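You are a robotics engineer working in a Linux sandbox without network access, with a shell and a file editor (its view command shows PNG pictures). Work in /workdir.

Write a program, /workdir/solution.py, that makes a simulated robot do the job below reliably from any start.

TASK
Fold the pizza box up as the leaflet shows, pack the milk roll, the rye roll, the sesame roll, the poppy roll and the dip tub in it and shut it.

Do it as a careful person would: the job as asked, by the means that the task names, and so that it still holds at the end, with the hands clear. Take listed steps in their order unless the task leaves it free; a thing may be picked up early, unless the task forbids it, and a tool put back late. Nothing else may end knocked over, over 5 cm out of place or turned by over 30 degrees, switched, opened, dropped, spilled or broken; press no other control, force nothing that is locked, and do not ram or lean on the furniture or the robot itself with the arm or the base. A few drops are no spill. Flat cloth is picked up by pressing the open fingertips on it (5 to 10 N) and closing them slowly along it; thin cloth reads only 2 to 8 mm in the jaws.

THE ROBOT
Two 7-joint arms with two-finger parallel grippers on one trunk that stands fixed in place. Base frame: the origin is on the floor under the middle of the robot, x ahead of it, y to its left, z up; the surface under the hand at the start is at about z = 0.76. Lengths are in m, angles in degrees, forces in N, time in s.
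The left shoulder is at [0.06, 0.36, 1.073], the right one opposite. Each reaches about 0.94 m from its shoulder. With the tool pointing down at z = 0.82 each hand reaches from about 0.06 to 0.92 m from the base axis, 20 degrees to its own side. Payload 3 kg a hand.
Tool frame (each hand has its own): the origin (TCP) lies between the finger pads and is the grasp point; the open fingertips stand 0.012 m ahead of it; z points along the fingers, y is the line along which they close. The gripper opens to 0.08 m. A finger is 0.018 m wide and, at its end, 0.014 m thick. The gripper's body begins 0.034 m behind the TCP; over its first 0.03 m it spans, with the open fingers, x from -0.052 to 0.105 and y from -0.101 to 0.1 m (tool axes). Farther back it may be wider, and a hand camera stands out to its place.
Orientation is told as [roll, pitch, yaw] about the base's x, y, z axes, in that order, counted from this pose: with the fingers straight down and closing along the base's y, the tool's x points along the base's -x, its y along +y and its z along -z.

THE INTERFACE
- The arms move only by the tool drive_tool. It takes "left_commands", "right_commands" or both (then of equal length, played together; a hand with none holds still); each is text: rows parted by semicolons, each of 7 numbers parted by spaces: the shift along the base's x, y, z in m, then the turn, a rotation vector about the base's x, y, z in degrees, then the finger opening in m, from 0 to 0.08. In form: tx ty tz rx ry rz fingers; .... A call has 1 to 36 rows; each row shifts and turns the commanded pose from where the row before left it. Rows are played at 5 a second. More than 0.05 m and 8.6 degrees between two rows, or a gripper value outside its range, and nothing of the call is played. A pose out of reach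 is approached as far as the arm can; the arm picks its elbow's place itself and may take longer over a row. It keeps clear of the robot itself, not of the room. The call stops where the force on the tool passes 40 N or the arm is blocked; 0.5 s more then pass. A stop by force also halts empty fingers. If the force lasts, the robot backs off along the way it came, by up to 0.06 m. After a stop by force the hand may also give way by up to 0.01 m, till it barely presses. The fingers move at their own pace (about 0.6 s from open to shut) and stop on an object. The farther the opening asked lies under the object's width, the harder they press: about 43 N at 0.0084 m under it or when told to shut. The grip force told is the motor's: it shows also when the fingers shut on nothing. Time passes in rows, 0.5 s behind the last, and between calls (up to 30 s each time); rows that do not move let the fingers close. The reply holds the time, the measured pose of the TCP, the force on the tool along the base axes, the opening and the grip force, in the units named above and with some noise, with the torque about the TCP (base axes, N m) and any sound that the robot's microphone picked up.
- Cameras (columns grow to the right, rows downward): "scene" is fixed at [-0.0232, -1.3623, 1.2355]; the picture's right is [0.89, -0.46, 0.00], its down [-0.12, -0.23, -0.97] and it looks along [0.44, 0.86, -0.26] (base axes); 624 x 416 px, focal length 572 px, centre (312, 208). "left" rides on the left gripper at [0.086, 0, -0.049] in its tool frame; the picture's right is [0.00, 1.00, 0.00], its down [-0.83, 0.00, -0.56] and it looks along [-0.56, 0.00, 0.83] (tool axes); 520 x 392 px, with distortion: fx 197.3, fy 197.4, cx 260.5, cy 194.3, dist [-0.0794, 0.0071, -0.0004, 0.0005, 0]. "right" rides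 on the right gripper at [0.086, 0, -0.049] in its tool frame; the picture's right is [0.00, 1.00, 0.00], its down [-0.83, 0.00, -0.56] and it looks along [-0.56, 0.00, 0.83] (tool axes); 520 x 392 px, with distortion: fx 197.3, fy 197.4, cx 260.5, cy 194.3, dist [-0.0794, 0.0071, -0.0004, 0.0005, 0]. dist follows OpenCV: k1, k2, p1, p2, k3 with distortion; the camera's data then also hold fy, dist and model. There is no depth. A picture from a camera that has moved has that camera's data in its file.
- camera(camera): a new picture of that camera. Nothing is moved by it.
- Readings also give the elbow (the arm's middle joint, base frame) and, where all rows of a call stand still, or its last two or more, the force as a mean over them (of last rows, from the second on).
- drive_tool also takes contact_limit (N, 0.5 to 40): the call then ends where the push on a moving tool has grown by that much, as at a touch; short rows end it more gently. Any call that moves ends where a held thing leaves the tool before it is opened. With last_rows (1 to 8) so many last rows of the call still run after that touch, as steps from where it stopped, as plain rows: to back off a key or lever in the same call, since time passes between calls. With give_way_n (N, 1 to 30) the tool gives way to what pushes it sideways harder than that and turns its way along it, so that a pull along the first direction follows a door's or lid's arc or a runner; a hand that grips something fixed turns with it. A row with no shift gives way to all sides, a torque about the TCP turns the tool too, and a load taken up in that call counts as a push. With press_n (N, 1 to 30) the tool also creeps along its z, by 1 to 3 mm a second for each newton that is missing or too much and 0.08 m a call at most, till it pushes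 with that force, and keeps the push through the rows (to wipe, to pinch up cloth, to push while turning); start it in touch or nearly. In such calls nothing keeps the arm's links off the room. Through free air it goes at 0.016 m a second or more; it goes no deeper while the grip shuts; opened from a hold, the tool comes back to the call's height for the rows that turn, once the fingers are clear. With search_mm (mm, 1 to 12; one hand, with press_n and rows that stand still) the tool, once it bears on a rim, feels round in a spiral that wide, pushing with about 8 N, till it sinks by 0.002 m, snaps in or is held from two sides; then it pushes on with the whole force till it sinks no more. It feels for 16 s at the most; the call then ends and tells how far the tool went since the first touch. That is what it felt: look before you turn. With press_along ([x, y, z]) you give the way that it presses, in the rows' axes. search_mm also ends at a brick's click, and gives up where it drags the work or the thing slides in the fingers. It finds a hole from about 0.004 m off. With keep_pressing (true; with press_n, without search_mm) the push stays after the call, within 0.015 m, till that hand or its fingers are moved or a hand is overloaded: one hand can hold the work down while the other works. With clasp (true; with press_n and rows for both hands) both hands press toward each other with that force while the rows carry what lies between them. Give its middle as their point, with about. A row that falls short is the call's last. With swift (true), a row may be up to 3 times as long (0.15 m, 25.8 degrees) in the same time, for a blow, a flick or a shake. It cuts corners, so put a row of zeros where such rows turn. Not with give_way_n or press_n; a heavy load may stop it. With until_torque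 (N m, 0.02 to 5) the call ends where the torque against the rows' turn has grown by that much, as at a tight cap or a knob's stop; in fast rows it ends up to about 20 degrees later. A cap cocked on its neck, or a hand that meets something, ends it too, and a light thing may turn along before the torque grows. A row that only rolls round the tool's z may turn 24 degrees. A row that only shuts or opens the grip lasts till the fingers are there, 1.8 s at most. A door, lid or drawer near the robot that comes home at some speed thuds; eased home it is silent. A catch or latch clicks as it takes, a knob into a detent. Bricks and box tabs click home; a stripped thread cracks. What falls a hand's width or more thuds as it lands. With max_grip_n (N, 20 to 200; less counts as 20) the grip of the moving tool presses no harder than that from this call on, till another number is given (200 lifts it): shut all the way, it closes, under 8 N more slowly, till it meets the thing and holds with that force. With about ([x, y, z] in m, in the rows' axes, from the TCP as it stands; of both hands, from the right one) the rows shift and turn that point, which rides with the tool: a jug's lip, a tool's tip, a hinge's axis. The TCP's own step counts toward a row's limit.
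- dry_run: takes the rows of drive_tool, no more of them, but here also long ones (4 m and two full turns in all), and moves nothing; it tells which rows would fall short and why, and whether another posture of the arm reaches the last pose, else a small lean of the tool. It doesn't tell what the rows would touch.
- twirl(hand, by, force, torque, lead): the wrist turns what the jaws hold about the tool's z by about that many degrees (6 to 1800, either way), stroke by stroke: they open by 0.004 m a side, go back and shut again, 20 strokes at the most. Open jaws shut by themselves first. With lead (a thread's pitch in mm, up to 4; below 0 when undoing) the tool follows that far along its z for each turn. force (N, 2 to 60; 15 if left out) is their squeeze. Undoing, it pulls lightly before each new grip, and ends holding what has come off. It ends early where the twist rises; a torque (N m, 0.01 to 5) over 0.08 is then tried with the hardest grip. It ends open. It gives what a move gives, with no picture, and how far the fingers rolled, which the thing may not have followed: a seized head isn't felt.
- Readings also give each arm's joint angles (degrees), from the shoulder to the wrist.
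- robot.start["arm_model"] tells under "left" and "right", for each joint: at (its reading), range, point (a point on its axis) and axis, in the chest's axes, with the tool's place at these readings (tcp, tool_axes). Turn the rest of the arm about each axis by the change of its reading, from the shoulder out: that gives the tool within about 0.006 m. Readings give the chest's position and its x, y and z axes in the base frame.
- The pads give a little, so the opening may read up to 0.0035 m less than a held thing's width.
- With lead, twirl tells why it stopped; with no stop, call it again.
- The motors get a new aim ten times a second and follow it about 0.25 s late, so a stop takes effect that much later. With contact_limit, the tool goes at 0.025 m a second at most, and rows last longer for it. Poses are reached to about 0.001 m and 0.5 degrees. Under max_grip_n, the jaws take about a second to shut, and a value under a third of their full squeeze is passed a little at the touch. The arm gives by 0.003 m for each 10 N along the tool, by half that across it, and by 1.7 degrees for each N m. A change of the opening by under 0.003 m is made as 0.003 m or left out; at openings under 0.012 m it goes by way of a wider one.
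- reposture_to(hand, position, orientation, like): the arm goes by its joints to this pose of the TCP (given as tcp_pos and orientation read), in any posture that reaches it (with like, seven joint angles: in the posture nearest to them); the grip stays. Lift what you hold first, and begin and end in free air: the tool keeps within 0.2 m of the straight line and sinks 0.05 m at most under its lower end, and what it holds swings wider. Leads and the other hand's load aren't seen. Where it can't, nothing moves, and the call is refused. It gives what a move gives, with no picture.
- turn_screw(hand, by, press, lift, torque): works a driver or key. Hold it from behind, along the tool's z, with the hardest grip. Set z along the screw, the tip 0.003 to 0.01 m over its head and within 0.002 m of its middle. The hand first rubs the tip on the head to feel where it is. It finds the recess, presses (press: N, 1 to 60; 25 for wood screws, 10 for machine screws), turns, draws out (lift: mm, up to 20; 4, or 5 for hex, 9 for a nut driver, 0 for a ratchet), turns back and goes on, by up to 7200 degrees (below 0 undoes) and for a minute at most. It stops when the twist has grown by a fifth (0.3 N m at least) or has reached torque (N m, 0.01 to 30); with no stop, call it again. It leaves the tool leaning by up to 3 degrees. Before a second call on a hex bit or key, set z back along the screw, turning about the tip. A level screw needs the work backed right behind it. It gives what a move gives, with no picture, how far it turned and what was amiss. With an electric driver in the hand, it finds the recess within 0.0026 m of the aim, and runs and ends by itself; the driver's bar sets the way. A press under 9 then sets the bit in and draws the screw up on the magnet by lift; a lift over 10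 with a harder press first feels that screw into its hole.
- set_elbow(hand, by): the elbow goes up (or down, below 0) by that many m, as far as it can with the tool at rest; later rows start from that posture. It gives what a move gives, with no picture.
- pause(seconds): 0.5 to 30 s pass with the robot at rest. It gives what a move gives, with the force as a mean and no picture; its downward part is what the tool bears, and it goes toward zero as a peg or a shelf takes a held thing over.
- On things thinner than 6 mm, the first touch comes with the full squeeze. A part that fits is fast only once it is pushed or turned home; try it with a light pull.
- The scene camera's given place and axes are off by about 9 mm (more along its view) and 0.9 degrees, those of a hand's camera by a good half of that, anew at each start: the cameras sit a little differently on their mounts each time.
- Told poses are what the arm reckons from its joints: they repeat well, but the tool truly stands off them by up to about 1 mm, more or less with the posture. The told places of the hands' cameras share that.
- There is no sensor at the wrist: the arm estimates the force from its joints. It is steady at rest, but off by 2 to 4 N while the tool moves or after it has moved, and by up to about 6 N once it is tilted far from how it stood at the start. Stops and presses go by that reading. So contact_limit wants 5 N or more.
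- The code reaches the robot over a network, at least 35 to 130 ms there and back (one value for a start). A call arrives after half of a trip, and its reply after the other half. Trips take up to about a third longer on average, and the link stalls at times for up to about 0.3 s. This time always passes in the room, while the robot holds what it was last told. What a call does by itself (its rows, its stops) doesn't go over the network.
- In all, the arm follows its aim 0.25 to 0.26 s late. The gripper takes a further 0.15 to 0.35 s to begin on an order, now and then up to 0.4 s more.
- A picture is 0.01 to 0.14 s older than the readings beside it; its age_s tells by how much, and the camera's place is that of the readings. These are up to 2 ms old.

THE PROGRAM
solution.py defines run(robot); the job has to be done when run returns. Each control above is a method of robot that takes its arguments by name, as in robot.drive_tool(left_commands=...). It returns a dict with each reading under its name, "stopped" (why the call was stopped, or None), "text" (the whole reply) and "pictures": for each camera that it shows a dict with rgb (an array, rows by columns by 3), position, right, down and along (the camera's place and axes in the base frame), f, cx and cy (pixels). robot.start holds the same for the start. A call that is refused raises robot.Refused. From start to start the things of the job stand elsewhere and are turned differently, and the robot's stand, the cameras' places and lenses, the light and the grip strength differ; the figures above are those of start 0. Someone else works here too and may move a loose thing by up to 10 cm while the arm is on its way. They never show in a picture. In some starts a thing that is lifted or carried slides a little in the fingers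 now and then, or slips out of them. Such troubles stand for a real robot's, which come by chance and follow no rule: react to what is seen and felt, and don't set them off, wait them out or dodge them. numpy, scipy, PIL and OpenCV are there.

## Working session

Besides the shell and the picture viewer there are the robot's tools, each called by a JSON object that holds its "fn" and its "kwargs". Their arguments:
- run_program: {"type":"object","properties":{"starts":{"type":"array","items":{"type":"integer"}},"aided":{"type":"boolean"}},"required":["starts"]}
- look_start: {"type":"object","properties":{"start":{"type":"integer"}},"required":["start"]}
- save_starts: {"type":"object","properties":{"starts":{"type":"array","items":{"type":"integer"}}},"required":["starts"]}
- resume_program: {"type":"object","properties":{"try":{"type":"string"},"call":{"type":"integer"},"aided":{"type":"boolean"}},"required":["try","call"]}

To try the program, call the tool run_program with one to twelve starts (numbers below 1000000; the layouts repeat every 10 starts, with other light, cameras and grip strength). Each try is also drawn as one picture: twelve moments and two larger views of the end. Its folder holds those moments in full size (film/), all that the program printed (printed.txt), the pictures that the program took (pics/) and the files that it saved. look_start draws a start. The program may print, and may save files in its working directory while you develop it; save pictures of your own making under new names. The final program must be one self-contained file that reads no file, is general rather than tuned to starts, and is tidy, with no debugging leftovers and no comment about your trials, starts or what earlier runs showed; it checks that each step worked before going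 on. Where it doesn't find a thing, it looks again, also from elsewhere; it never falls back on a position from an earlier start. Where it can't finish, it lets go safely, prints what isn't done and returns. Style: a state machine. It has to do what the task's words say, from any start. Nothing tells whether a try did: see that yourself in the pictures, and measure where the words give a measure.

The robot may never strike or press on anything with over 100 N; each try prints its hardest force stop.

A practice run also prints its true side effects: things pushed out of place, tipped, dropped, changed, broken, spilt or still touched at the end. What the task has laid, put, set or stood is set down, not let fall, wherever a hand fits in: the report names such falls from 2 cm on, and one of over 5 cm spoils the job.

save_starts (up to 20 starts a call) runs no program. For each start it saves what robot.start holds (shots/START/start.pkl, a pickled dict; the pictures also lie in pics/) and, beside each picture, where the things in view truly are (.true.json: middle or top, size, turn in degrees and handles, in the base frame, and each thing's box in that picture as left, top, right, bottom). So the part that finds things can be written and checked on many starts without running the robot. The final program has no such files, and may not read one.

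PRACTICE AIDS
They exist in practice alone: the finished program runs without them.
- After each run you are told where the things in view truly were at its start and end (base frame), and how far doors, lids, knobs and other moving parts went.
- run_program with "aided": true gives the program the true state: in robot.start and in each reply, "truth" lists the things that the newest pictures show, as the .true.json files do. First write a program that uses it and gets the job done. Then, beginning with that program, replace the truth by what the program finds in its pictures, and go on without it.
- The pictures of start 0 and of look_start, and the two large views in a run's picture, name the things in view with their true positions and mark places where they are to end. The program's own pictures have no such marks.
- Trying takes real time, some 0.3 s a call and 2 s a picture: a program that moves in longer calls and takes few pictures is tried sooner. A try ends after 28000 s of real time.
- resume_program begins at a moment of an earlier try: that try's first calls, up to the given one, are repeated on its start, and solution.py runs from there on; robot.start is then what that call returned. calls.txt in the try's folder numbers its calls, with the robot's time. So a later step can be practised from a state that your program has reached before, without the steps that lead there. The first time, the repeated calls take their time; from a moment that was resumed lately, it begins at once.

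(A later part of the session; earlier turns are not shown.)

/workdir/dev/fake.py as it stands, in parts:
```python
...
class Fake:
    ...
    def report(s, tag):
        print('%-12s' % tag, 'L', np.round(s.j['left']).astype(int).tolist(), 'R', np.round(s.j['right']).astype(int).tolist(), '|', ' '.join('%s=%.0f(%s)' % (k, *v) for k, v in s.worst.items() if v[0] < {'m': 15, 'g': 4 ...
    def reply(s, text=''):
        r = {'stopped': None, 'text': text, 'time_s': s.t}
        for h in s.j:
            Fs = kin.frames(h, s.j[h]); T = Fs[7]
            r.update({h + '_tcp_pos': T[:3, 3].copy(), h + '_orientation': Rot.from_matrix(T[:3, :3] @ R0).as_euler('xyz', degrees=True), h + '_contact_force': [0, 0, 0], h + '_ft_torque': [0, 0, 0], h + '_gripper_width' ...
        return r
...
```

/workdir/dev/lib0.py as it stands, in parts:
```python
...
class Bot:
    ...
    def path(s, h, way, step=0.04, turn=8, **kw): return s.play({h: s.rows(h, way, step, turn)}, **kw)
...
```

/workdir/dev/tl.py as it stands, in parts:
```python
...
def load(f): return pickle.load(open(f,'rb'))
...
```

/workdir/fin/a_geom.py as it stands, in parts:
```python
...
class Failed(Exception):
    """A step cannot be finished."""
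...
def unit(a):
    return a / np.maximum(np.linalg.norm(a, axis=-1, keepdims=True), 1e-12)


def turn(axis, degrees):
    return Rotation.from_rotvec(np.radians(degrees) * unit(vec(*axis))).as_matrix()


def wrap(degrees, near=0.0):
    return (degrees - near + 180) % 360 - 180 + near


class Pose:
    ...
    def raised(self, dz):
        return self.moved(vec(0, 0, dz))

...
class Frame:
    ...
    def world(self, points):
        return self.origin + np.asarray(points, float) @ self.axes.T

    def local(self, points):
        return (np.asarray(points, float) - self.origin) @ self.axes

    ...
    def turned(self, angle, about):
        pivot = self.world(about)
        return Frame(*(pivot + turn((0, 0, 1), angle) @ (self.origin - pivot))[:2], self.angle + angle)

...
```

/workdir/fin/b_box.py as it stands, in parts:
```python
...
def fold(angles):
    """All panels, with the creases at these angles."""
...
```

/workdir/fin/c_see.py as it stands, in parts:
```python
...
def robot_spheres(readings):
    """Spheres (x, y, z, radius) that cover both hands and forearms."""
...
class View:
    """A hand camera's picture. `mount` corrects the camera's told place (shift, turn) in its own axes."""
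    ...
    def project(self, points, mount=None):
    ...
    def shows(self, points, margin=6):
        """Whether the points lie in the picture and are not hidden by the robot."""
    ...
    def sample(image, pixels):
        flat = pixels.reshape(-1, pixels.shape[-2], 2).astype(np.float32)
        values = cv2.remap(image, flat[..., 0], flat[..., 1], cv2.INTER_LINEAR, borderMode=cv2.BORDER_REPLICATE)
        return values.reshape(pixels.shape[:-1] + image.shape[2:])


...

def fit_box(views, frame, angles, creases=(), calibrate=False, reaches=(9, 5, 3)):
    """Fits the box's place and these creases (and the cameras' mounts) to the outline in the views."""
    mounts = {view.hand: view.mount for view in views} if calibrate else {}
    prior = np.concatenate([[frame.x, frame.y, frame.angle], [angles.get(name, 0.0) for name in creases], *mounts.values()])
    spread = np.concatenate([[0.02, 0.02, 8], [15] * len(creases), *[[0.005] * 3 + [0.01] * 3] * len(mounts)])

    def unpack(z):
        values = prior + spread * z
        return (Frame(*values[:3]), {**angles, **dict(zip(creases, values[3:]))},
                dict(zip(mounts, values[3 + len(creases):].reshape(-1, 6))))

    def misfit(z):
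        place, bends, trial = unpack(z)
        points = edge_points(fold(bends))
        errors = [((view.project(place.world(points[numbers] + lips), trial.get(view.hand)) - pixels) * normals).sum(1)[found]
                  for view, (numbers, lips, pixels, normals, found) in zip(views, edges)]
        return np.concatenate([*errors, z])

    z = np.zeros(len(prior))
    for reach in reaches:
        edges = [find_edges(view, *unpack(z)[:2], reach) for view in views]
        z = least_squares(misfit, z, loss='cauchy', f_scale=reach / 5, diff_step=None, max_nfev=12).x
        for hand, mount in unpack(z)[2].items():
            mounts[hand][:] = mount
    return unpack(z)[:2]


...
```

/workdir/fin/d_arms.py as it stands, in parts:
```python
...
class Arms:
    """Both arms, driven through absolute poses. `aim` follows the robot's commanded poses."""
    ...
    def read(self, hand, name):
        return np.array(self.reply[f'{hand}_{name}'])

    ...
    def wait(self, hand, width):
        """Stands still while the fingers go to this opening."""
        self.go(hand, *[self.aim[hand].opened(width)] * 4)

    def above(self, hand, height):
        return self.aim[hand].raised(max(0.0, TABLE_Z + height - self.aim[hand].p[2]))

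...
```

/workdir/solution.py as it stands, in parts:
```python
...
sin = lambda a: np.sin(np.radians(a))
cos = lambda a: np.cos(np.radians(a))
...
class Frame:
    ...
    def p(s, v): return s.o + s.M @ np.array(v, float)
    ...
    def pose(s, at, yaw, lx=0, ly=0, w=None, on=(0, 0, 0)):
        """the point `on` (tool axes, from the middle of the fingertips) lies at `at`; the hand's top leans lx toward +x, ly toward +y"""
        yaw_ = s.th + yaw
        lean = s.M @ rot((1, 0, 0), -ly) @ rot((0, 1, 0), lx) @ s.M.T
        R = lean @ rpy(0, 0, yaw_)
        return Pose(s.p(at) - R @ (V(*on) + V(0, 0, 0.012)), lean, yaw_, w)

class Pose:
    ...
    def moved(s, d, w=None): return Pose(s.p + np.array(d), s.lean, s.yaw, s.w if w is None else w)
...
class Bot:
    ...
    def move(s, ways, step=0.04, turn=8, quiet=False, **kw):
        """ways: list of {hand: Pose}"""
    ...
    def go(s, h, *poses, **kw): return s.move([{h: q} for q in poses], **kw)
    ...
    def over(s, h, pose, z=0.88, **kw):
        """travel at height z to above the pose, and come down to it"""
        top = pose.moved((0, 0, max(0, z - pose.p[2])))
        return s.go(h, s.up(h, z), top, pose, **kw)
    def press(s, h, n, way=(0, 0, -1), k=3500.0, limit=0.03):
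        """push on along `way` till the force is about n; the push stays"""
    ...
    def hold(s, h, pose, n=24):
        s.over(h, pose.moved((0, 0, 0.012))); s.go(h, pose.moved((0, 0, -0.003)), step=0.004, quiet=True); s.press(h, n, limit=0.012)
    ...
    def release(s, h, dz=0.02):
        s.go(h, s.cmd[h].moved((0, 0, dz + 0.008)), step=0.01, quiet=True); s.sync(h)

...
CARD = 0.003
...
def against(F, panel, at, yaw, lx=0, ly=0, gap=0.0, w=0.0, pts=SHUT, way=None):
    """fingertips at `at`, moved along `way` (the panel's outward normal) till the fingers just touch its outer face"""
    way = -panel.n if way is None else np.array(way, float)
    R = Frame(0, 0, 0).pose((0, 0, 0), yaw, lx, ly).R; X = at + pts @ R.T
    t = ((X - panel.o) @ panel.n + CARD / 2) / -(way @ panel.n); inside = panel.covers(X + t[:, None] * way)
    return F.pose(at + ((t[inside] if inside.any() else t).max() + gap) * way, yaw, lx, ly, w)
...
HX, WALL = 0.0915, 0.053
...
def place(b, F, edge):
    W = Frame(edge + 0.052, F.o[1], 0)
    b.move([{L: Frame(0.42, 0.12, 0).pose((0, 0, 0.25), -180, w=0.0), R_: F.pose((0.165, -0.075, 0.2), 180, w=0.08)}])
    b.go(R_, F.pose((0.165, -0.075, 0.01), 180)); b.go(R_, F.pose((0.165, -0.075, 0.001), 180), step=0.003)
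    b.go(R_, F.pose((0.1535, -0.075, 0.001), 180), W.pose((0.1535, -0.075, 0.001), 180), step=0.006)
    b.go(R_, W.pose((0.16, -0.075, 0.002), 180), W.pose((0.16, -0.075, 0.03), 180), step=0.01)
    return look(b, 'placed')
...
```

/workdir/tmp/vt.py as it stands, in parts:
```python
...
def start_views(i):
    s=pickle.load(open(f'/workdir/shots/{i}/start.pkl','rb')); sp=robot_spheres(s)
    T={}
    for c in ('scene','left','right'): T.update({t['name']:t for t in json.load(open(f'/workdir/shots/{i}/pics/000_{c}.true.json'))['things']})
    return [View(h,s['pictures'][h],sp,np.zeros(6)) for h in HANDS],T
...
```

```bash
cd /workdir && python - <<'E'
s=open('fin/c_see.py').read()
s=s.replace("def fit_box(views, frame, angles, creases=(), calibrate=False, reaches=(9, 5, 3)):","def fit_box(views, frame, angles, creases=(), calibrate=(), reaches=(9, 5, 3)):")
s=s.replace("mounts = {view.hand: view.mount for view in views} if calibrate else {}","mounts = {view.hand: view.mount for view in views if view.hand in calibrate}")
s+='''

def find_table_edge(views, box):
    """The x of the table's near edge: the step from dark floor to bright top."""
    xs, found = np.arange(0.2, box.x, 0.001), []
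    for view in views:
        for y in box.y + np.arange(-0.35, 0.2, 0.02):
            points = np.column_stack([xs, np.full((len(xs), 2), (y, TABLE_Z))])
            blue, shown = view.sample(view.rgb, view.project(points))[:, 2], view.shows(points)
            rise = (blue[12:] - blue[:-12]) * (blue[12:] > 2.2 * blue[:-12]) * shown[12:] * shown[:-12]
            i = rise.argmax()
            if rise[i] > 50:
                found.append(xs[i + np.argmax(blue[i:] > blue[i] + rise[i] / 2)])
    if len(found) < 10 or np.median(np.abs(found - np.median(found))) > 0.005:
        raise Failed("the table's edge is not seen")
    return float(np.median(found))
'''
open('fin/c_see.py','w').write(s)
E
cat > fin/e_job.py <<'E'


# ---------------------------------------------------------------- the job

SIDES = [('side', side) for side in (NEAR, FAR)]
WINGS = [('wing', side) for side in (NEAR, FAR)]
GRAVITY_Y, GYRATION = -0.075, 0.17
ON_TABLE = 0.047


class Job:
    """The state machine: each state does one step, checks it and returns the next state."""

    def __init__(self, robot):
        self.robot, self.arms = robot, Arms(robot)
        self.mounts = {hand: np.zeros(6) for hand in HANDS}
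        self.box, self.bends, self.edge = None, {}, None
        self.tries = Counter()

    # ------------------------------------------------------------ looking

    def view(self, hand):
        picture = self.robot.camera(camera=hand)['pictures'][hand]
        return View(hand, picture, robot_spheres(self.arms.reply), self.mounts[hand])

    def view_from(self, hand, pose):
        self.arms.go(hand, pose, pose)
        return self.view(hand)

    def locate(self, views, creases=(), calibrate=()):
        self.box, self.bends = fit_box(views, self.box, self.bends, creases, calibrate)

    def look(self, *hands, creases=()):
        """These hands rise over the two ends of the tray and measure its place and these creases."""
        arms = self.arms
        posts = {LEFT: self.box.pose((0, 0.15, 0.15), -90, width=0.08), RIGHT: self.box.pose((0, -0.17, 0.15), 90, width=0.08)}
        for hand in hands:
            arms.release(hand)
        arms.move([{hand: arms.above(hand, 0.13) for hand in hands}] + [{hand: posts[hand] for hand in hands}] * 2)
        self.locate([self.view(hand) for hand in hands], creases)

    def expect(self, name, least, most=180):
        if not least <= self.bends.get(name, 0.0) <= most:
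            raise Failed(f'{name} stands at {self.bends.get(name, 0.0):.0f} degrees')

    # ------------------------------------------------------------ the flat blank

    def survey(self):
        """Finds the blank and the table's edge, and calibrates the right camera on the blank."""
        arms = self.arms
        arms.go(LEFT, BASE.pose((0.42, 0.2, 0.34), -90, width=0.08))
        for y in (-0.22, -0.42, 0.0):
            views = [self.view_from(RIGHT, BASE.pose((0.5, y, 0.3), 0, width=0.08))]
            self.box = fit_box(views, search_box(views, Frame(0.6, y, 0), {}, 0.3, 90), {})[0]
            if agreement(views, self.box, {})[0] > 100:
                break
        else:
            raise Failed('the blank is not seen')
        for yaw, x, y in ((0, 0, -0.02), (90, -0.03, -0.14), (180, -0.03, -0.075)):
            views.append(self.view_from(RIGHT, self.box.pose((x, y, 0.18), yaw, width=0.08)))
        self.locate(views, calibrate=[RIGHT])
        self.edge = find_table_edge(views, self.box)
        return self.place_blank

    def place_blank(self):
        """Pushes the blank by its far edge, first square and then part way over the table's edge."""
        arms, box = self.arms, self.box
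        way = box.x - self.edge - ON_TABLE
        if way < 0.004 and abs(box.angle) < 2.5:
            return self.start_far_side
        if abs(box.angle) > 2 + 30 * way:
            (x, y), width = ((0.143, 0.115) if box.angle < 0 else (0.133, -0.265)), 0.0
            pivot = (0, GRAVITY_Y - GYRATION ** 2 / (y - GRAVITY_Y), 0)
            places = [box.turned(angle, pivot) for angle in np.linspace(0, -box.angle, 8)]
        else:
            (x, y), width = (HALF_X + WALL, GRAVITY_Y), 0.08
            places = [box, Frame(box.x - way, box.y - way * sin(box.angle / 2), 0)]

        def at(place, gap=0.0, height=0.001):
            return place.pose((x + gap, y, height), 180, lean_x=-22, width=width, on=(-0.009, 0, 0))

        arms.over(RIGHT, at(box, 0.012, 0.012))
        arms.go(RIGHT, at(box, 0.012), step=0.003)
        arms.go(RIGHT, *[at(place) for place in places], at(places[-1], 0.008), step=0.006)
        self.box = places[-1]
        arms.go(RIGHT, at(self.box, 0.008, 0.05))
        self.locate([self.view_from(RIGHT, self.box.pose((0.05, GRAVITY_Y, 0.18), 180, width=0.08))])
        return self.place_blank

    def start_far_side(self):
        """Pins the far side and tilts the rest of the blank up, so that the far side stands off the table."""
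        arms, name = self.arms, ('side', FAR)
        if not self.mounts[LEFT].any():
            views = [self.view_from(RIGHT, self.box.pose((0.05, -0.2, 0.18), 180, width=0.08))]
            views += [self.view_from(LEFT, self.box.pose((x, y, 0.18), yaw, width=0.08))
                      for yaw, x, y in ((0, 0.02, 0.1), (-90, 0, 0.1), (-180, 0.03, 0.1))]
            self.locate(views, calibrate=[LEFT])
        box = self.box

        def under(angle, gap=0.0):
            along, down = vec(-cos(angle), 0, sin(angle)), vec(-sin(angle), 0, -cos(angle))
            rim = vec(HALF_X - gap, 0.06, CARD / 2) + (2 * HALF_X + WALL) * along + CARD / 2 * down
            inset = 0.014 * (unit(vec(-1, 0, 1)) if angle < 45 else along)
            return box.pose(rim - inset, -180, lean_x=-45, on=(0.009, 0, 0))

        arms.over(LEFT, under(0, 0.025))
        arms.hold(RIGHT, box.pose((HALF_X + 0.028, -0.035, CARD), 180, lean_x=8))
        arms.go(LEFT, under(0, 0.004), step=0.01)
        arms.go(LEFT, *[under(angle) for angle in (*np.linspace(0, 62, 16), *np.linspace(62, 30, 6))])
        arms.release(RIGHT)
        arms.go(RIGHT, arms.aim[RIGHT].moved(box.way(0.02, 0, 0.05)))
        arms.go(LEFT, *[under(angle) for angle in np.linspace(30, 0, 12)], under(0, 0.025))
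        self.box, self.bends[name] = Frame(*box.world((0.01, 0, 0))[:2], box.angle), 24
        self.look(*HANDS, creases=[name])
        self.expect(name, 15)
        return self.near_side

    # ------------------------------------------------------------ sides and ears

    def fold_side(self, side):
        """Pushes a side far over, so that it springs back to upright."""
        arms, box, name = self.arms, self.box, ('side', side)
        hand, start = LEFT if side == NEAR else RIGHT, min(self.bends.get(name, 0.0), 80)

        def at(angle):
            panel = fold({name: angle})[name]
            lean = np.interp(angle, (90, 140), (-45, -25)) if side == NEAR else 20
            if side == FAR and angle < 90:
                tips = np.maximum(panel.at(WALL, 0.06) - vec(0, 0, 0.013), (-1, -1, 0.005))
                return against(box, panel, tips, 180, lean, way=(1, 0, 0))
            return against(box, panel, panel.at(np.interp(angle, (90, 140), (0.04, 0.047)), 0.06), side * 180, lean)

        arms.over(hand, at(start).moved(box.way(side * 0.015, 0, 0.02)))
        arms.go(hand, at(start).moved(box.way(side * 0.015, 0, 0)), step=0.01)
        arms.go(hand, *[at(angle) for angle in np.linspace(start, 146, 26)])
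        arms.press(hand, 29, box.way(-side * sin(20), 0, -cos(20)), limit=0.03)
        arms.go(hand, *[at(angle) for angle in np.linspace(146, 68, 10)])
        self.bends.update({name: 88, ('ear', side, FRONT): -28, ('ear', side, BACK): -28})

    def near_side(self):
        self.arms.hold(RIGHT, self.box.pose((0.005, -0.1, CARD), 180))
        self.fold_side(NEAR)
        self.look(LEFT)
        self.look(*HANDS, creases=SIDES + [('ear', NEAR, FRONT), ('ear', NEAR, BACK)])
        self.expect(('side', NEAR), 80)
        return self.far_side

    def far_side(self):
        self.arms.hold(LEFT, self.box.pose((-0.005, 0.1, CARD), 0))
        self.fold_side(FAR)
        self.look(RIGHT, creases=SIDES + [('ear', FAR, FRONT), ('ear', FAR, BACK)])
        self.expect(('side', FAR), 80)
        return self.back_ears

    def fold_ear(self, side, end):
        """Squeezes an ear onto its side like pliers, so that it springs back to square."""
        arms, box, hand = self.arms, self.box, LEFT if end == FRONT else RIGHT
        corner = vec(side * (HALF_X + 0.035 * cos(self.bends['side', side])), end * 0.093, 0.022)

        def at(angle, gap=0.0, slack=0.0):
            reach, half = np.interp(angle, (0, 120), (0.038, 0.045)), angle / 2
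            depth = reach * sin(half) - CARD / 2 * cos(half) - 0.009 - gap
            return box.pose(corner - depth * vec(side * cos(half), end * sin(half), 0), -end * (90 + side * (90 - half)),
                            width=min(0.08, 2 * reach * cos(half) + CARD * sin(half) + slack))

        start = np.clip(self.bends['ear', side, end], -30, 75)
        arms.over(hand, at(start, 0.012, 0.02))
        arms.go(hand, *[at(angle) for angle in np.linspace(start, 160, 26)], at(160), at(160))
        arms.go(hand, *[at(angle, slack=0.008) for angle in np.linspace(160, 80, 8)], *[at(75, 0.005, 0.02)] * 2)
        self.bends['ear', side, end] = 87

    def fold_ears(self, end):
        names = [('ear', side, end) for side in (FAR, NEAR)]
        for name in names:
            if self.bends[name] < 76:
                self.fold_ear(*name[1:])
        self.look(LEFT if end == FRONT else RIGHT, creases=SIDES + names)
        for name in names:
            self.expect(name, 76)

    def back_ears(self):
        if LEFT not in self.arms.holds:
            self.arms.hold(LEFT, self.box.pose((-0.005, 0.1, CARD), 0))
        self.fold_ears(BACK)
        self.look(*HANDS, creases=SIDES)
        return self.front_ears

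    def front_ears(self):
        self.arms.hold(RIGHT, self.box.pose((0, -0.16, CARD), 90))
        self.fold_ears(FRONT)
        return self.square_sides

    def square_sides(self):
        """Nudges both sides upright, so that the ears lie where the inner wall will close over them."""
        arms, box = self.arms, self.box
        if RIGHT not in arms.holds:
            arms.hold(RIGHT, box.pose((0, -0.16, CARD), 90))
        for side in (NEAR, FAR):
            outside, inside, clear = (box.pose((side * (HALF_X + CARD / 2 + 0.009 + gap), 0.06, 0.04), -180)
                                      for gap in (0.016, -0.003, 0.006))
            arms.over(LEFT, outside)
            arms.go(LEFT, inside, clear, step=0.004)
            self.bends['side', side] = 90
        self.look(*HANDS, creases=SIDES)
        for name in SIDES:
            self.expect(name, 84, 96)
        return self.front_wall

    # ------------------------------------------------------------ the front wall

    def front_wall(self):
        """Lifts the front wall by the overhanging edge of the inner wall."""
        arms, box = self.arms, self.box

        def at(angle, gap=0.0):
            panel = fold({'front wall': angle, 'wall top': 0.06 * angle, 'inner wall': 0.05 * angle})['inner wall']
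            return against(box, panel, panel.at(0.02, -0.075), -180, lean_x=-45, gap=gap)

        arms.over(LEFT, at(0, 0.005).moved(box.way(-0.035, 0, 0)))
        arms.hold(RIGHT, box.pose((0, -0.122, CARD), 180))
        arms.go(LEFT, at(0, 0.003), step=0.01)
        arms.go(LEFT, *[at(angle) for angle in (*np.linspace(0, 90, 20), *np.linspace(90, 28, 10))])
        arms.go(LEFT, at(28).moved(box.way(-0.04, 0, 0)))
        arms.go(LEFT, arms.above(LEFT, 0.19))
        self.bends['front wall'] = 36
        self.locate([self.view_from(LEFT, box.pose((0, 0.16, 0.18), -90, width=0.04))], ['front wall'])
        self.expect('front wall', 20)
        return self.inner_wall

    def inner_wall(self):
        """Raises the front wall, rolls its top over the ears and pinches the inner wall down."""
        arms, box, width, start = self.arms, self.box, 0.04, self.bends['front wall']
        if RIGHT not in arms.holds:
            arms.hold(RIGHT, box.pose((0, -0.122, CARD), 180))

        def inner(wall, curl):
            return fold({'front wall': wall, 'wall top': 0.52 * curl, 'inner wall': 0.48 * curl})['inner wall']

        def behind(wall, curl, gap=0.0):
            panel, lean = inner(wall, curl), np.interp(wall + curl, (60, 120), (22, 0))
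            corner = panel.at(0.0525) - vec(0, 0, np.interp(wall, (30, 90), (0.02, 0.009)))
            tips = corner - BASE.pose(corner, -180, lean_y=lean).axes[:, 1] * (width / 2 + 0.014)
            return against(box, panel, tips, -180, lean_y=lean, gap=gap, width=width, fingers=(1,), way=(0, 1, 0))

        def upon(wall, curl, u, back):
            return box.pose(inner(wall, curl).at(u, 0, -CARD / 2), -180, width=width, on=(0, width / 2 + back, 0))

        def jaws(opening, height, y=None):
            return box.pose((0, y or 0.099 - opening / 2, height), -180, width=opening)

        arms.over(LEFT, behind(start, 0, 0.015), 0.16)
        arms.go(LEFT, *[behind(wall, 0.12 * (wall - start)) for wall in np.linspace(start, 90, 14)])
        arms.go(LEFT, behind(90, 14), behind(90, 22), *[upon(90, curl, 0.044, 0.014) for curl in np.linspace(30, 60, 6)],
                *[upon(wall, curl, 0.044, 0.014) for wall, curl in np.linspace((90, 60), (88, 90), 6)],
                *[upon(88, curl, 0.03, 0) for curl in np.linspace(90, 112, 5)])
        arms.go(LEFT, arms.aim[LEFT].raised(-0.022), *[jaws(0.033, 0.0285)] * 2, jaws(0.033, 0.016), step=0.003)
        arms.go(LEFT, *[jaws(0.026, 0.016)] * 2, *[jaws(0.02, 0.016)] * 2,
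                *[jaws(0, 0.016, y) for y in (0.09, 0.092, 0.093, 0.093)])
        return self.lock_tabs

    def lock_tabs(self):
        """Rocks the pinched wall and presses its top with the palm, till the tabs click into their slots."""
        arms, box = self.arms, self.box

        def rocked(lean, width=0.0):
            return box.pose((0, 0.093, 0.036), -180, lean_y=lean, width=width, on=(0, 0, -0.02))

        arms.clicks = 0
        arms.wait(LEFT, 0.0)
        arms.go(LEFT, rocked(10), rocked(10), swing=3)
        for lean in (5, 2, 0, -3, -6):
            if not arms.clicks:
                arms.go(LEFT, rocked(lean), swing=0.7)
        arms.go(LEFT, *[rocked(0, 0.016)] * 3)
        arms.go(LEFT, rocked(0, 0.016).raised(-0.005), step=0.003)
        arms.press(LEFT, 20, limit=0.01)
        arms.go(LEFT, rocked(0, 0.016))
        if not arms.clicks:
            return self.lock_tabs
        self.bends.update({'front wall': 90, 'wall top': 88, 'inner wall': 92})
        self.look(*HANDS, creases=['front wall'])
        self.expect('front wall', 84, 96)
        return None
E
cat > dev/harness.py <<'E'


# ================================================================ development harness
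import pickle, base64, time, traceback
TRUE_NAMES = {'right side': ('side', NEAR), 'left side': ('side', FAR), 'right lid wing': ('wing', NEAR), 'left lid wing': ('wing', FAR), 'lid flap': 'flap',
              'right front ear': ('ear', NEAR, FRONT), 'right back ear': ('ear', NEAR, BACK), 'left front ear': ('ear', FAR, FRONT), 'left back ear': ('ear', FAR, BACK)}
PIV = {'right side': (-.0915, 0), 'left side': (.0915, 0), 'front wall': (0, .0965), 'back wall': (0, -.0965)}
def short(k):
    return ''.join(w[0] for w in k.split()) if isinstance(k, str) and ' ' in k else k if isinstance(k, str) else k[0][0] + 'nf'[k[1] > 0] + ('BF'[k[2] > 0] if len(k) > 2 else '')
def true_box(T):
    T = {k.replace('pizza box ', ''): t for k, t in T.items()}
    bends = {TRUE_NAMES.get(k, k): t['now'] for k, t in T.items() if 'now' in t}
    t = T.get('pizza box')
    if not t: return None, bends
    th = wrap(t['yaw'] - 180)
    A = np.array([(0, 0)] + [PIV[k] for k in PIV if k in T], float); B = np.array([t['centre'][:2]] + [T[k]['pivot'][:2] for k in PIV if k in T]); a, c = A - A.mean(0), B - B.mean(0)
    if len(A) > 2: th = 0.4 * th + 0.6 * np.degrees(np.arctan2((a[:, 0] * c[:, 1] - a[:, 1] * c[:, 0]).sum(), (a * c).sum()))
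    return Frame(*(B.mean(0) - turn((0, 0, 1), th)[:2, :2] @ A.mean(0)), th), bends
class Spy:
    def __init__(s, robot): s.r, s.T, s.n, s.start, s.Refused = robot, {}, CALL0, robot.start, robot.Refused; s.peak = 0
    def __getattr__(s, name):
        def call(**kw):
            r = getattr(s.r, name)(**kw); s.n += 1
            if name == 'camera': s.T.update({t['name']: t for t in r.get('truth', [])})
            else: s.T = {}
            if r.get('stopped'): print('   !', s.n, r['stopped'][:110])
            for l in r['text'].split('\n'):
                if 'out of reach' in l: print('   !', s.n, l[:200])
                if l.startswith('heard') and 'click' not in l: print('   ~', s.n, l[:80])
            return r
        return call
class Dev(Job):
    def locate(self, views, creases=(), calibrate=()):
        before = (self.box, dict(self.bends)); error = None
        try: Job.locate(self, views, creases, calibrate)
        except Failed as e: error = e
        F, bends = true_box(self.robot.T)
        if SAVE: pickle.dump({'views': [(v.hand, v.picture, v.spheres, v.mount.copy()) for v in views], 'before': (vars(before[0]), before[1]), 'creases': list(creases), 'true': F and vars(F), 'bends': bends, 'state': self.state}, open('look%03d.pkl' % self.robot.n, 'wb'))
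        if F:
            e = F.local(self.box.origin) * 1000
            if VERBOSE or max(abs(e[0]), abs(e[1])) > 2: print('   look %d (%.3f %.3f %.1f) err %.1f %.1f %.1f |' % (self.robot.n, F.x, F.y, F.angle, e[0], e[1], self.box.angle - F.angle), ' '.join('%s %.0f/%s' % (short(k), self.bends.get(k, 0), '%.0f' % bends[k] if k in bends else '?') for k in creases))
            if CHEAT and not calibrate: self.box = F; self.bends.update(bends); error = None
        elif VERBOSE: print('   look %d (%.3f %.3f %.1f) |' % (self.robot.n, self.box.x, self.box.y, self.box.angle), ' '.join('%s %.0f' % (short(k), self.bends.get(k, 0)) for k in creases))
        if error: raise error
    def step(self, state):
        self.state = state.__name__
        pickle.dump({'state': self.state, 'job': {k: v for k, v in vars(self).items() if k not in ('robot', 'arms', 'box')}, 'box': self.box and (self.box.x, self.box.y, self.box.angle),
                     'aim': {h: (p.p, p.lean, p.yaw, p.width) for h, p in self.arms.aim.items()}, 'holds': self.arms.holds, 'reply': {k: v for k, v in self.arms.reply.items() if k not in ('pictures', 'truth')}}, open('state%03d.pkl' % self.robot.n, 'wb'))
        print('@%d %s t%.0f' % (self.robot.n, self.state, self.arms.reply['time_s']))
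        if self.state == STOP: return None
        try: return state()
        except Failed as e:
            print('   FAILED', e)
            if not RETRY: return None
            raise
def run(robot):
    spy = Spy(robot)
    if RESUME:
        S = pickle.loads(base64.b64decode(RESUME)); spy.start = S['reply']; job = Dev(spy); vars(job).update(S['job']); job.box = S['box'] and Frame(*S['box'])
        job.arms.aim = {h: Pose(*p) for h, p in S['aim'].items()}; job.arms.holds = S['holds']; state = getattr(job, S['state'])
    else: job = Dev(spy); state = job.survey
    if hasattr(job, 'work'): return job.work(state)
    n = 0
    while state and n < 40: state = job.step(state); n += 1
E
cat > mk.py <<'E'
"""mk.py [final] [RESUME=run@call] [STOP=state] [CHEAT=1] [SAVE=1] [VERBOSE=0] [RETRY=1]"""
import sys, glob, base64, subprocess
src = ''.join(open(f).read() for f in sorted(glob.glob('/workdir/fin/*.py')))
if 'final' not in sys.argv:
    o = dict(RESUME='', STOP='', CHEAT='0', SAVE='1', VERBOSE='1', RETRY='0'); o.update(a.split('=') for a in sys.argv[1:]); call = 0; blob = ''
    if o['RESUME']:
        run, call = o['RESUME'].split('@'); call = int(call)
        f = glob.glob('/workdir/runs/%s*/**/state%03d.pkl' % (run, call), recursive=True)[0]; blob = base64.b64encode(open(f, 'rb').read()).decode(); print('resume', f)
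    src += '\n\nRESUME = %r\nCALL0 = %d\nSTOP = %r\n' % (blob, call, o['STOP']) + ''.join('%s = %s\n' % (k, o[k]) for k in ('CHEAT', 'SAVE', 'VERBOSE', 'RETRY')) + open('/workdir/dev/harness.py').read()
open('/workdir/solution.py', 'w').write(src)
subprocess.run([sys.executable, '-c', 'import solution'], cwd='/workdir')
E
cat > dev/dry.py <<'E'
"""Kinematic dry run of the job on the layouts."""
import sys, glob, io, contextlib; sys.path.insert(0, '/workdir/dev')
import fake, kin, pickle
exec(''.join(open(f).read() for f in sorted(glob.glob('/workdir/fin/*.py'))))
LAY = [(.604,-.255,2,.4,.03),(.627,-.153,-15,.4,.11),(.549,-.22,23,.35,.085),(.608,-.288,9,.4,.062),(.563,-.32,16,.4,-.012),(.717,-.247,4,.5,.09),(.552,-.187,-30,.35,.14),(.586,-.151,9.3,.4,.129),(.614,-.148,5,.4,.132),(.676,-.15,15,.5,.117)]
class Dry(Job):
    def view(self, hand): return None
    def locate(self, views, creases=(), calibrate=()):
        for h in calibrate: self.mounts[h][0] = 1e-9
class F(fake.Fake):
    def reply(s, text=''): return fake.Fake.reply(s, 'click')
exec(open('/workdir/dev/dry_stubs.py').read())
for i in map(int, sys.argv[1]):
    x, y, th, edge, item_y = LAY[i]; s = pickle.load(open(f'/workdir/shots/{i}/start.pkl', 'rb'))
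    r = F(edge, {h: s[h + '_joint angles'] for h in HANDS}); job = Dry(r); state = job.survey; print('== layout', i)
    while state:
        name = state.__name__; state = state(); o = io.StringIO()
        with contextlib.redirect_stdout(o): r.report(name)
        if len(sys.argv) > 2 or not o.getvalue().strip().endswith('|'): print(o.getvalue().strip())
E
cat > dev/dry_stubs.py <<'E'
search_box = lambda *a, **k: Frame(x, y, th)
fit_box = lambda v, f, a, *r, **k: (f, a)
agreement = lambda *a, **k: (999, 999)
find_table_edge = lambda *a: edge
E
time python dev/dry.py 7 v; python dev/dry.py 0123
```

```text
== layout 7
survey       L [25, -29, -1, 141, -1, 68, -65] R [-1, 6, 16, 131, -2, 44, -173] |
place_blank  L [25, -29, -1, 141, -1, 68, -65] R [8, 14, 5, 120, -2, 47, -166] |
place_blank  L [25, -29, -1, 141, -1, 68, -65] R [16, -5, 1, 144, 0, 41, -163] |
place_blank  L [25, -29, -1, 141, -1, 68, -65] R [16, -5, 1, 144, 0, 41, -163] |
start_far_side L [13, 12, 29, 129, -9, 41, -41] R [15, -10, -10, 156, -3, 35, -82] | gap=-10(cam/fore2) tplatel=23(box)
near_side    L [14, 12, 29, 129, -9, 41, -41] R [18, -10, -13, 156, -4, 35, -82] | gap=-34(hand/wrist)
far_side     L [35, 36, 10, 120, -15, 25, 57] R [18, -10, -13, 156, -4, 35, -81] | gap=5(link7/wrist)
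back_ears    L [13, 12, 29, 129, -9, 41, -41] R [15, -10, -10, 156, -3, 35, -82] | gap=-17(link7/wrist) mr=0(j4)
front_ears   L [13, 12, 29, 129, -9, 41, -41] R [12, 21, -3, 153, 11, 6, -91] | gap=13(hand/wrist)
square_sides L [15, 12, 27, 129, -8, 41, -42] R [18, -11, -13, 156, -4, 35, -81] | gap=-12(hand/wrist)
front_wall   L [27, 6, 15, 130, -2, 44, -47] R [23, 22, -6, 151, 20, 7, -183] | gap=29(hand/wrist)
inner_wall   L [49, 32, -2, 120, 3, 28, -135] R [23, 22, -6, 151, 20, 7, -183] | gap=-3(hand/hand) ml=7(j7)
lock_tabs    L [60, 11, -18, 129, 5, 40, -51] R [23, -11, -19, 156, -6, 35, -80] | gap=7(hand/hand)
== layout 0
start_far_side L [17, 26, 35, 112, -20, 48, -27] R [-16, -10, 6, 155, 2, 35, -101] | gap=-9(cam/fore2) tplatel=23(box)
near_side    L [17, 26, 34, 112, -19, 48, -28] R [-18, -10, 9, 155, 3, 35, -102] | gap=-36(hand/wrist)
far_side     L [40, 46, 13, 101, -17, 35, 63] R [-19, -10, 10, 155, 3, 35, -102] | gap=8(link7/wrist)
back_ears    L [17, 26, 34, 112, -19, 48, -28] R [-28, -10, 19, 155, 6, 35, -104] | errr=-47() gap=-14(link7/wrist) mr=0(j4)
front_ears   L [16, 26, 36, 112, -20, 48, -27] R [-21, 22, 7, 152, -23, 7, -81] | gap=28(hand/wrist)
square_sides L [16, 26, 36, 112, -20, 48, -27] R [-35, -11, 26, 155, 8, 35, -106] | gap=3(hand/wrist)
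inner_wall   L [34, 45, 20, 100, -23, 39, -113] R [-16, 22, 8, 152, -25, 7, -164] | gap=-3(hand/hand)
lock_tabs    L [40, 22, 10, 113, -5, 46, -37] R [-44, -12, 36, 155, 12, 35, -108] | gap=7(hand/hand)
== layout 1
start_far_side L [9, 12, 33, 130, -10, 40, -41] R [-11, -11, 18, 156, 6, 35, -88] | gap=25(hand/fore2) tplatel=23(box)
near_side    L [9, 12, 32, 130, -10, 40, -41] R [-16, -11, 23, 155, 8, 35, -89] | gap=-0(hand/wrist)
far_side     L [32, 36, 12, 121, -18, 24, 58] R [-18, -11, 26, 155, 8, 35, -90] | gap=21(hand/hand)
back_ears    L [9, 12, 33, 130, -10, 40, -41] R [-24, -12, 32, 155, 11, 35, -91] | gap=23(link7/wrist) mr=1(j4)
inner_wall   L [47, 32, -1, 121, 1, 27, -134] R [-11, 24, 16, 149, -39, 10, -138] | gap=-3(hand/hand) ml=7(j7)
lock_tabs    L [57, 10, -15, 130, 4, 40, -51] R [-43, -16, 52, 155, 21, 37, -99] | gap=7(hand/hand)
== layout 2
survey       L [21, -29, 3, 141, 1, 68, -67] R [3, 1, 4, 137, 0, 42, -196] | mr=13(j7)
place_blank  L [21, -29, 3, 141, 1, 68, -67] R [-3, 4, 9, 133, -1, 43, -173] | mr=0(j7)
place_blank  L [21, -29, 3, 141, 1, 68, -67] R [3, -16, 5, 156, 2, 40, -173] | mr=15(j6)
start_far_side L [9, 18, 43, 125, -18, 43, -26] R [-6, -19, 0, 164, 0, 34, -96] | gap=-11(cam/fore2) mr=10(j4) tplatel=22(box)
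near_side    L [10, 18, 42, 125, -17, 43, -27] R [-1, -19, -5, 164, -3, 35, -94] | gap=-42(hand/wrist) mr=9(j4) tplatel=11(box)
far_side     L [37, 40, 17, 114, -23, 29, 70] R [-1, -19, -5, 164, -3, 35, -94] | gap=1(link7/wrist) mr=10(j4)
back_ears    L [10, 18, 42, 125, -17, 43, -26] R [49, -34, -62, 162, -44, 46, -64] | errr=-170() gap=-26(link7/wrist) mr=0(j4)
front_ears   L [9, 18, 44, 125, -18, 43, -26] R [129, -24, -149, 155, -71, 13, -42] | mr=11(j4)
square_sides L [9, 18, 43, 125, -18, 43, -26] R [44, -30, -57, 162, -39, 43, -68] | mr=10(j4)
front_wall   L [17, 11, 34, 126, -9, 45, -33] R [117, -31, -133, 153, -81, 23, -120] | tplatel=16(box) mr=12(j4)
inner_wall   L [49, 35, 6, 114, -7, 31, -120] R [117, -31, -133, 153, -81, 23, -120] | gap=-3(hand/hand)
lock_tabs    L [58, 13, -6, 125, 2, 42, -40] R [39, -27, -51, 163, -34, 40, -72] | gap=7(hand/hand) mr=11(j4)
== layout 3
place_blank  L [30, -29, -5, 141, -3, 68, -64] R [-5, 15, 4, 118, -1, 47, -179] | mr=0(j7)
start_far_side L [25, 28, 29, 106, -18, 50, -27] R [-12, -9, -2, 154, -1, 35, -104] | gap=-31(link7/shoulder) mr=13(j7) tplatel=23(box)
near_side    L [26, 28, 28, 106, -17, 50, -28] R [-11, -9, -3, 154, -1, 35, -103] | gap=-45(hand/wrist)
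far_side     L [46, 49, 9, 95, -11, 37, 61] R [-12, -9, -2, 154, -1, 35, -104] | gap=-1(link7/wrist)
back_ears    L [26, 28, 28, 106, -17, 50, -28] R [-23, -9, 10, 154, 3, 35, -106] | errr=-52() gap=-27(link7/wrist) mr=0(j4)
front_ears   L [25, 28, 29, 106, -18, 50, -27] R [-19, 22, 4, 152, -12, 7, -94] | gap=10(hand/wrist)
square_sides L [24, 29, 30, 106, -18, 50, -27] R [-27, -9, 13, 154, 4, 35, -107] | gap=-16(hand/wrist)
front_wall   L [28, 23, 24, 108, -12, 52, -31] R [-13, 21, 3, 153, -12, 6, -178] | gap=31(hand/wrist)
inner_wall   L [37, 48, 20, 93, -22, 43, -113] R [-13, 21, 3, 153, -12, 6, -178] | gap=-3(hand/hand)
lock_tabs    L [44, 25, 9, 107, -5, 48, -35] R [-31, -9, 18, 154, 5, 35, -108] | gap=7(hand/hand)
real	0m5.557s
user	0m5.168s
sys	0m0.188s
```

```bash
cd /workdir && python dev/dry.py 45689
```

```text
== layout 4
survey       L [24, -29, 0, 141, 0, 68, -66] R [-9, 1, 4, 137, 0, 42, -201] | mr=8(j7)
place_blank  L [24, -29, 0, 141, 0, 68, -66] R [-26, 7, 22, 129, -4, 44, -181] | mr=0(j7)
start_far_side L [24, 35, 35, 99, -23, 54, -23] R [-45, -8, 28, 152, 6, 35, -113] | gap=-58(link7/shoulder) mr=6(j7) tplatel=23(box)
near_side    L [24, 34, 34, 99, -23, 54, -23] R [-55, -9, 38, 152, 9, 35, -115] | gap=-51(link7/shoulder)
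far_side     L [45, 54, 13, 86, -16, 42, 65] R [-60, -9, 42, 152, 11, 35, -116] | gap=21(hand/hand)
back_ears    L [24, 34, 34, 99, -23, 54, -23] R [-62, -10, 45, 152, 12, 36, -117] | errr=-18() gap=5(link7/wrist) mr=0(j4) gselfr=34(fore2)
square_sides L [59, 30, -6, 100, 4, 51, -39] R [-70, -11, 54, 152, 16, 36, -120] | errl=-3() gap=16(hand/wrist) ml=9(j4)
front_wall   L [66, 26, -15, 101, 8, 54, -42] R [-43, 25, 21, 149, -47, 12, -157] | gap=37(link7/shoulder) mr=13(j7)
inner_wall   L [63, 51, -8, 85, 9, 45, -129] R [-43, 25, 21, 149, -47, 12, -157] | gap=-3(hand/hand)
lock_tabs    L [77, 33, -28, 99, 18, 53, -48] R [-83, -17, 67, 151, 25, 38, -127] | gap=7(hand/hand) mr=8(j7)
== layout 5
start_far_side L [18, 36, 30, 95, -21, 55, -35] R [-30, 6, 23, 137, -4, 38, -95] | gap=14(hand/fore2)
near_side    L [19, 35, 29, 95, -20, 55, -35] R [-32, 6, 25, 137, -4, 38, -94] | gap=-11(hand/wrist)
far_side     L [38, 54, 10, 84, -12, 43, 53] R [-34, 6, 27, 137, -4, 38, -94] | gap=21(hand/hand)
back_ears    L [19, 35, 29, 95, -20, 55, -35] R [-45, 7, 37, 137, -6, 38, -93] | gap=11(link7/wrist) mr=13(j4)
front_ears   L [44, 99, 1, 6, -2, 145, -48] R [-32, 32, 21, 133, -33, 20, -72] | errl=-221() ml=-11(j4) tablel=-4(hand)
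square_sides L [56, 33, -15, 96, 10, 53, -53] R [-48, 7, 40, 137, -7, 38, -92] | errl=-221() gap=12(link7/wrist) ml=-11(j4) tablel=-4(hand)
inner_wall   L [59, 53, -16, 82, 17, 47, -143] R [-37, 34, 29, 132, -45, 23, -150] | gap=-3(hand/hand)
lock_tabs    L [73, 38, -36, 95, 26, 56, -62] R [-49, 7, 41, 137, -7, 38, -92] | gap=7(hand/hand)
== layout 6
start_far_side L [11, 7, 35, 136, -7, 39, -39] R [2, -19, 5, 165, 3, 35, -86] | gap=4(cam/fore2) mr=9(j4) tplatel=22(box)
near_side    L [11, 7, 36, 136, -7, 39, -39] R [3, -19, 3, 165, 1, 35, -86] | gap=-26(hand/wrist) mr=9(j4) tplatel=11(box)
far_side     L [33, 34, 15, 126, -22, 22, 66] R [3, -19, 3, 165, 2, 35, -86] | gap=11(link7/wrist) mr=9(j4)
back_ears    L [10, 7, 37, 136, -7, 39, -38] R [-16, -21, 24, 164, 14, 35, -95] | errr=-91() gap=-7(link7/wrist) mr=0(j4) gselfr=34(fore2)
front_ears   L [9, 7, 37, 136, -7, 39, -38] R [-6, 19, 4, 159, -37, 2, -55] | mr=9(j4)
square_sides L [12, 7, 35, 136, -6, 39, -39] R [-25, -22, 35, 164, 21, 37, -99] | mr=9(j4)
front_wall   L [24, 1, 22, 136, -1, 42, -44] R [1, 19, 4, 159, -34, 3, -142] | ml=13(j4) tplatel=16(box) mr=10(j4)
inner_wall   L [53, 29, -3, 127, 3, 25, -131] R [1, 19, 4, 159, -34, 3, -142] | gap=-3(hand/hand) ml=0(j7)
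lock_tabs    L [63, 6, -16, 136, 3, 38, -45] R [-34, -25, 45, 163, 29, 39, -105] | gap=7(hand/hand) mr=10(j4)
== layout 8
start_far_side L [5, 14, 38, 129, -13, 41, -38] R [11, -10, -6, 156, -2, 35, -84] | gap=-6(cam/fore2) tplatel=23(box)
near_side    L [5, 14, 37, 129, -12, 41, -39] R [13, -10, -8, 156, -3, 35, -83] | gap=-31(hand/wrist)
far_side     L [30, 37, 15, 120, -21, 26, 61] R [13, -10, -8, 156, -3, 35, -83] | gap=7(link7/wrist)
back_ears    L [5, 14, 38, 129, -13, 41, -38] R [7, -10, -2, 156, -1, 35, -84] | errr=-3() gap=-14(link7/wrist) mr=0(j4)
front_ears   L [3, 14, 39, 129, -13, 41, -38] R [7, 21, -1, 153, 2, 6, -85] | gap=22(hand/wrist)
square_sides L [5, 14, 38, 129, -13, 41, -39] R [8, -10, -3, 156, -1, 35, -84] | gap=-3(hand/wrist)
front_wall   L [18, 7, 24, 129, -4, 44, -45] R [16, 22, -2, 152, 8, 6, -174] | gap=35(hand/wrist)
inner_wall   L [44, 32, 3, 120, -3, 28, -131] R [16, 22, -2, 152, 8, 6, -174] | gap=-3(hand/hand) ml=14(j7)
lock_tabs    L [53, 11, -10, 129, 3, 40, -50] R [10, -10, -5, 156, -2, 35, -84] | gap=7(hand/hand)
== layout 9
start_far_side L [10, 24, 27, 112, -15, 47, -44] R [-10, 5, 14, 137, -2, 38, -84] | gap=16(hand/fore2)
near_side    L [12, 24, 25, 112, -14, 47, -45] R [-11, 5, 15, 137, -2, 38, -84] | gap=-3(hand/wrist)
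far_side     L [33, 44, 7, 104, -9, 33, 46] R [-13, 5, 17, 137, -2, 38, -84] | gap=21(hand/hand)
back_ears    L [12, 24, 25, 112, -14, 47, -45] R [-16, 5, 21, 137, -3, 38, -84] | gap=18(link7/wrist)
square_sides L [12, 24, 26, 112, -14, 47, -45] R [-18, 5, 23, 137, -3, 38, -83] | gap=22(hand/wrist)
inner_wall   L [30, 42, 11, 103, -12, 37, -132] R [-13, 31, 18, 133, -29, 20, -149] | gap=-3(hand/hand)
lock_tabs    L [38, 22, -2, 112, 1, 46, -55] R [-20, 5, 25, 137, -4, 38, -83] | gap=7(hand/hand)
```

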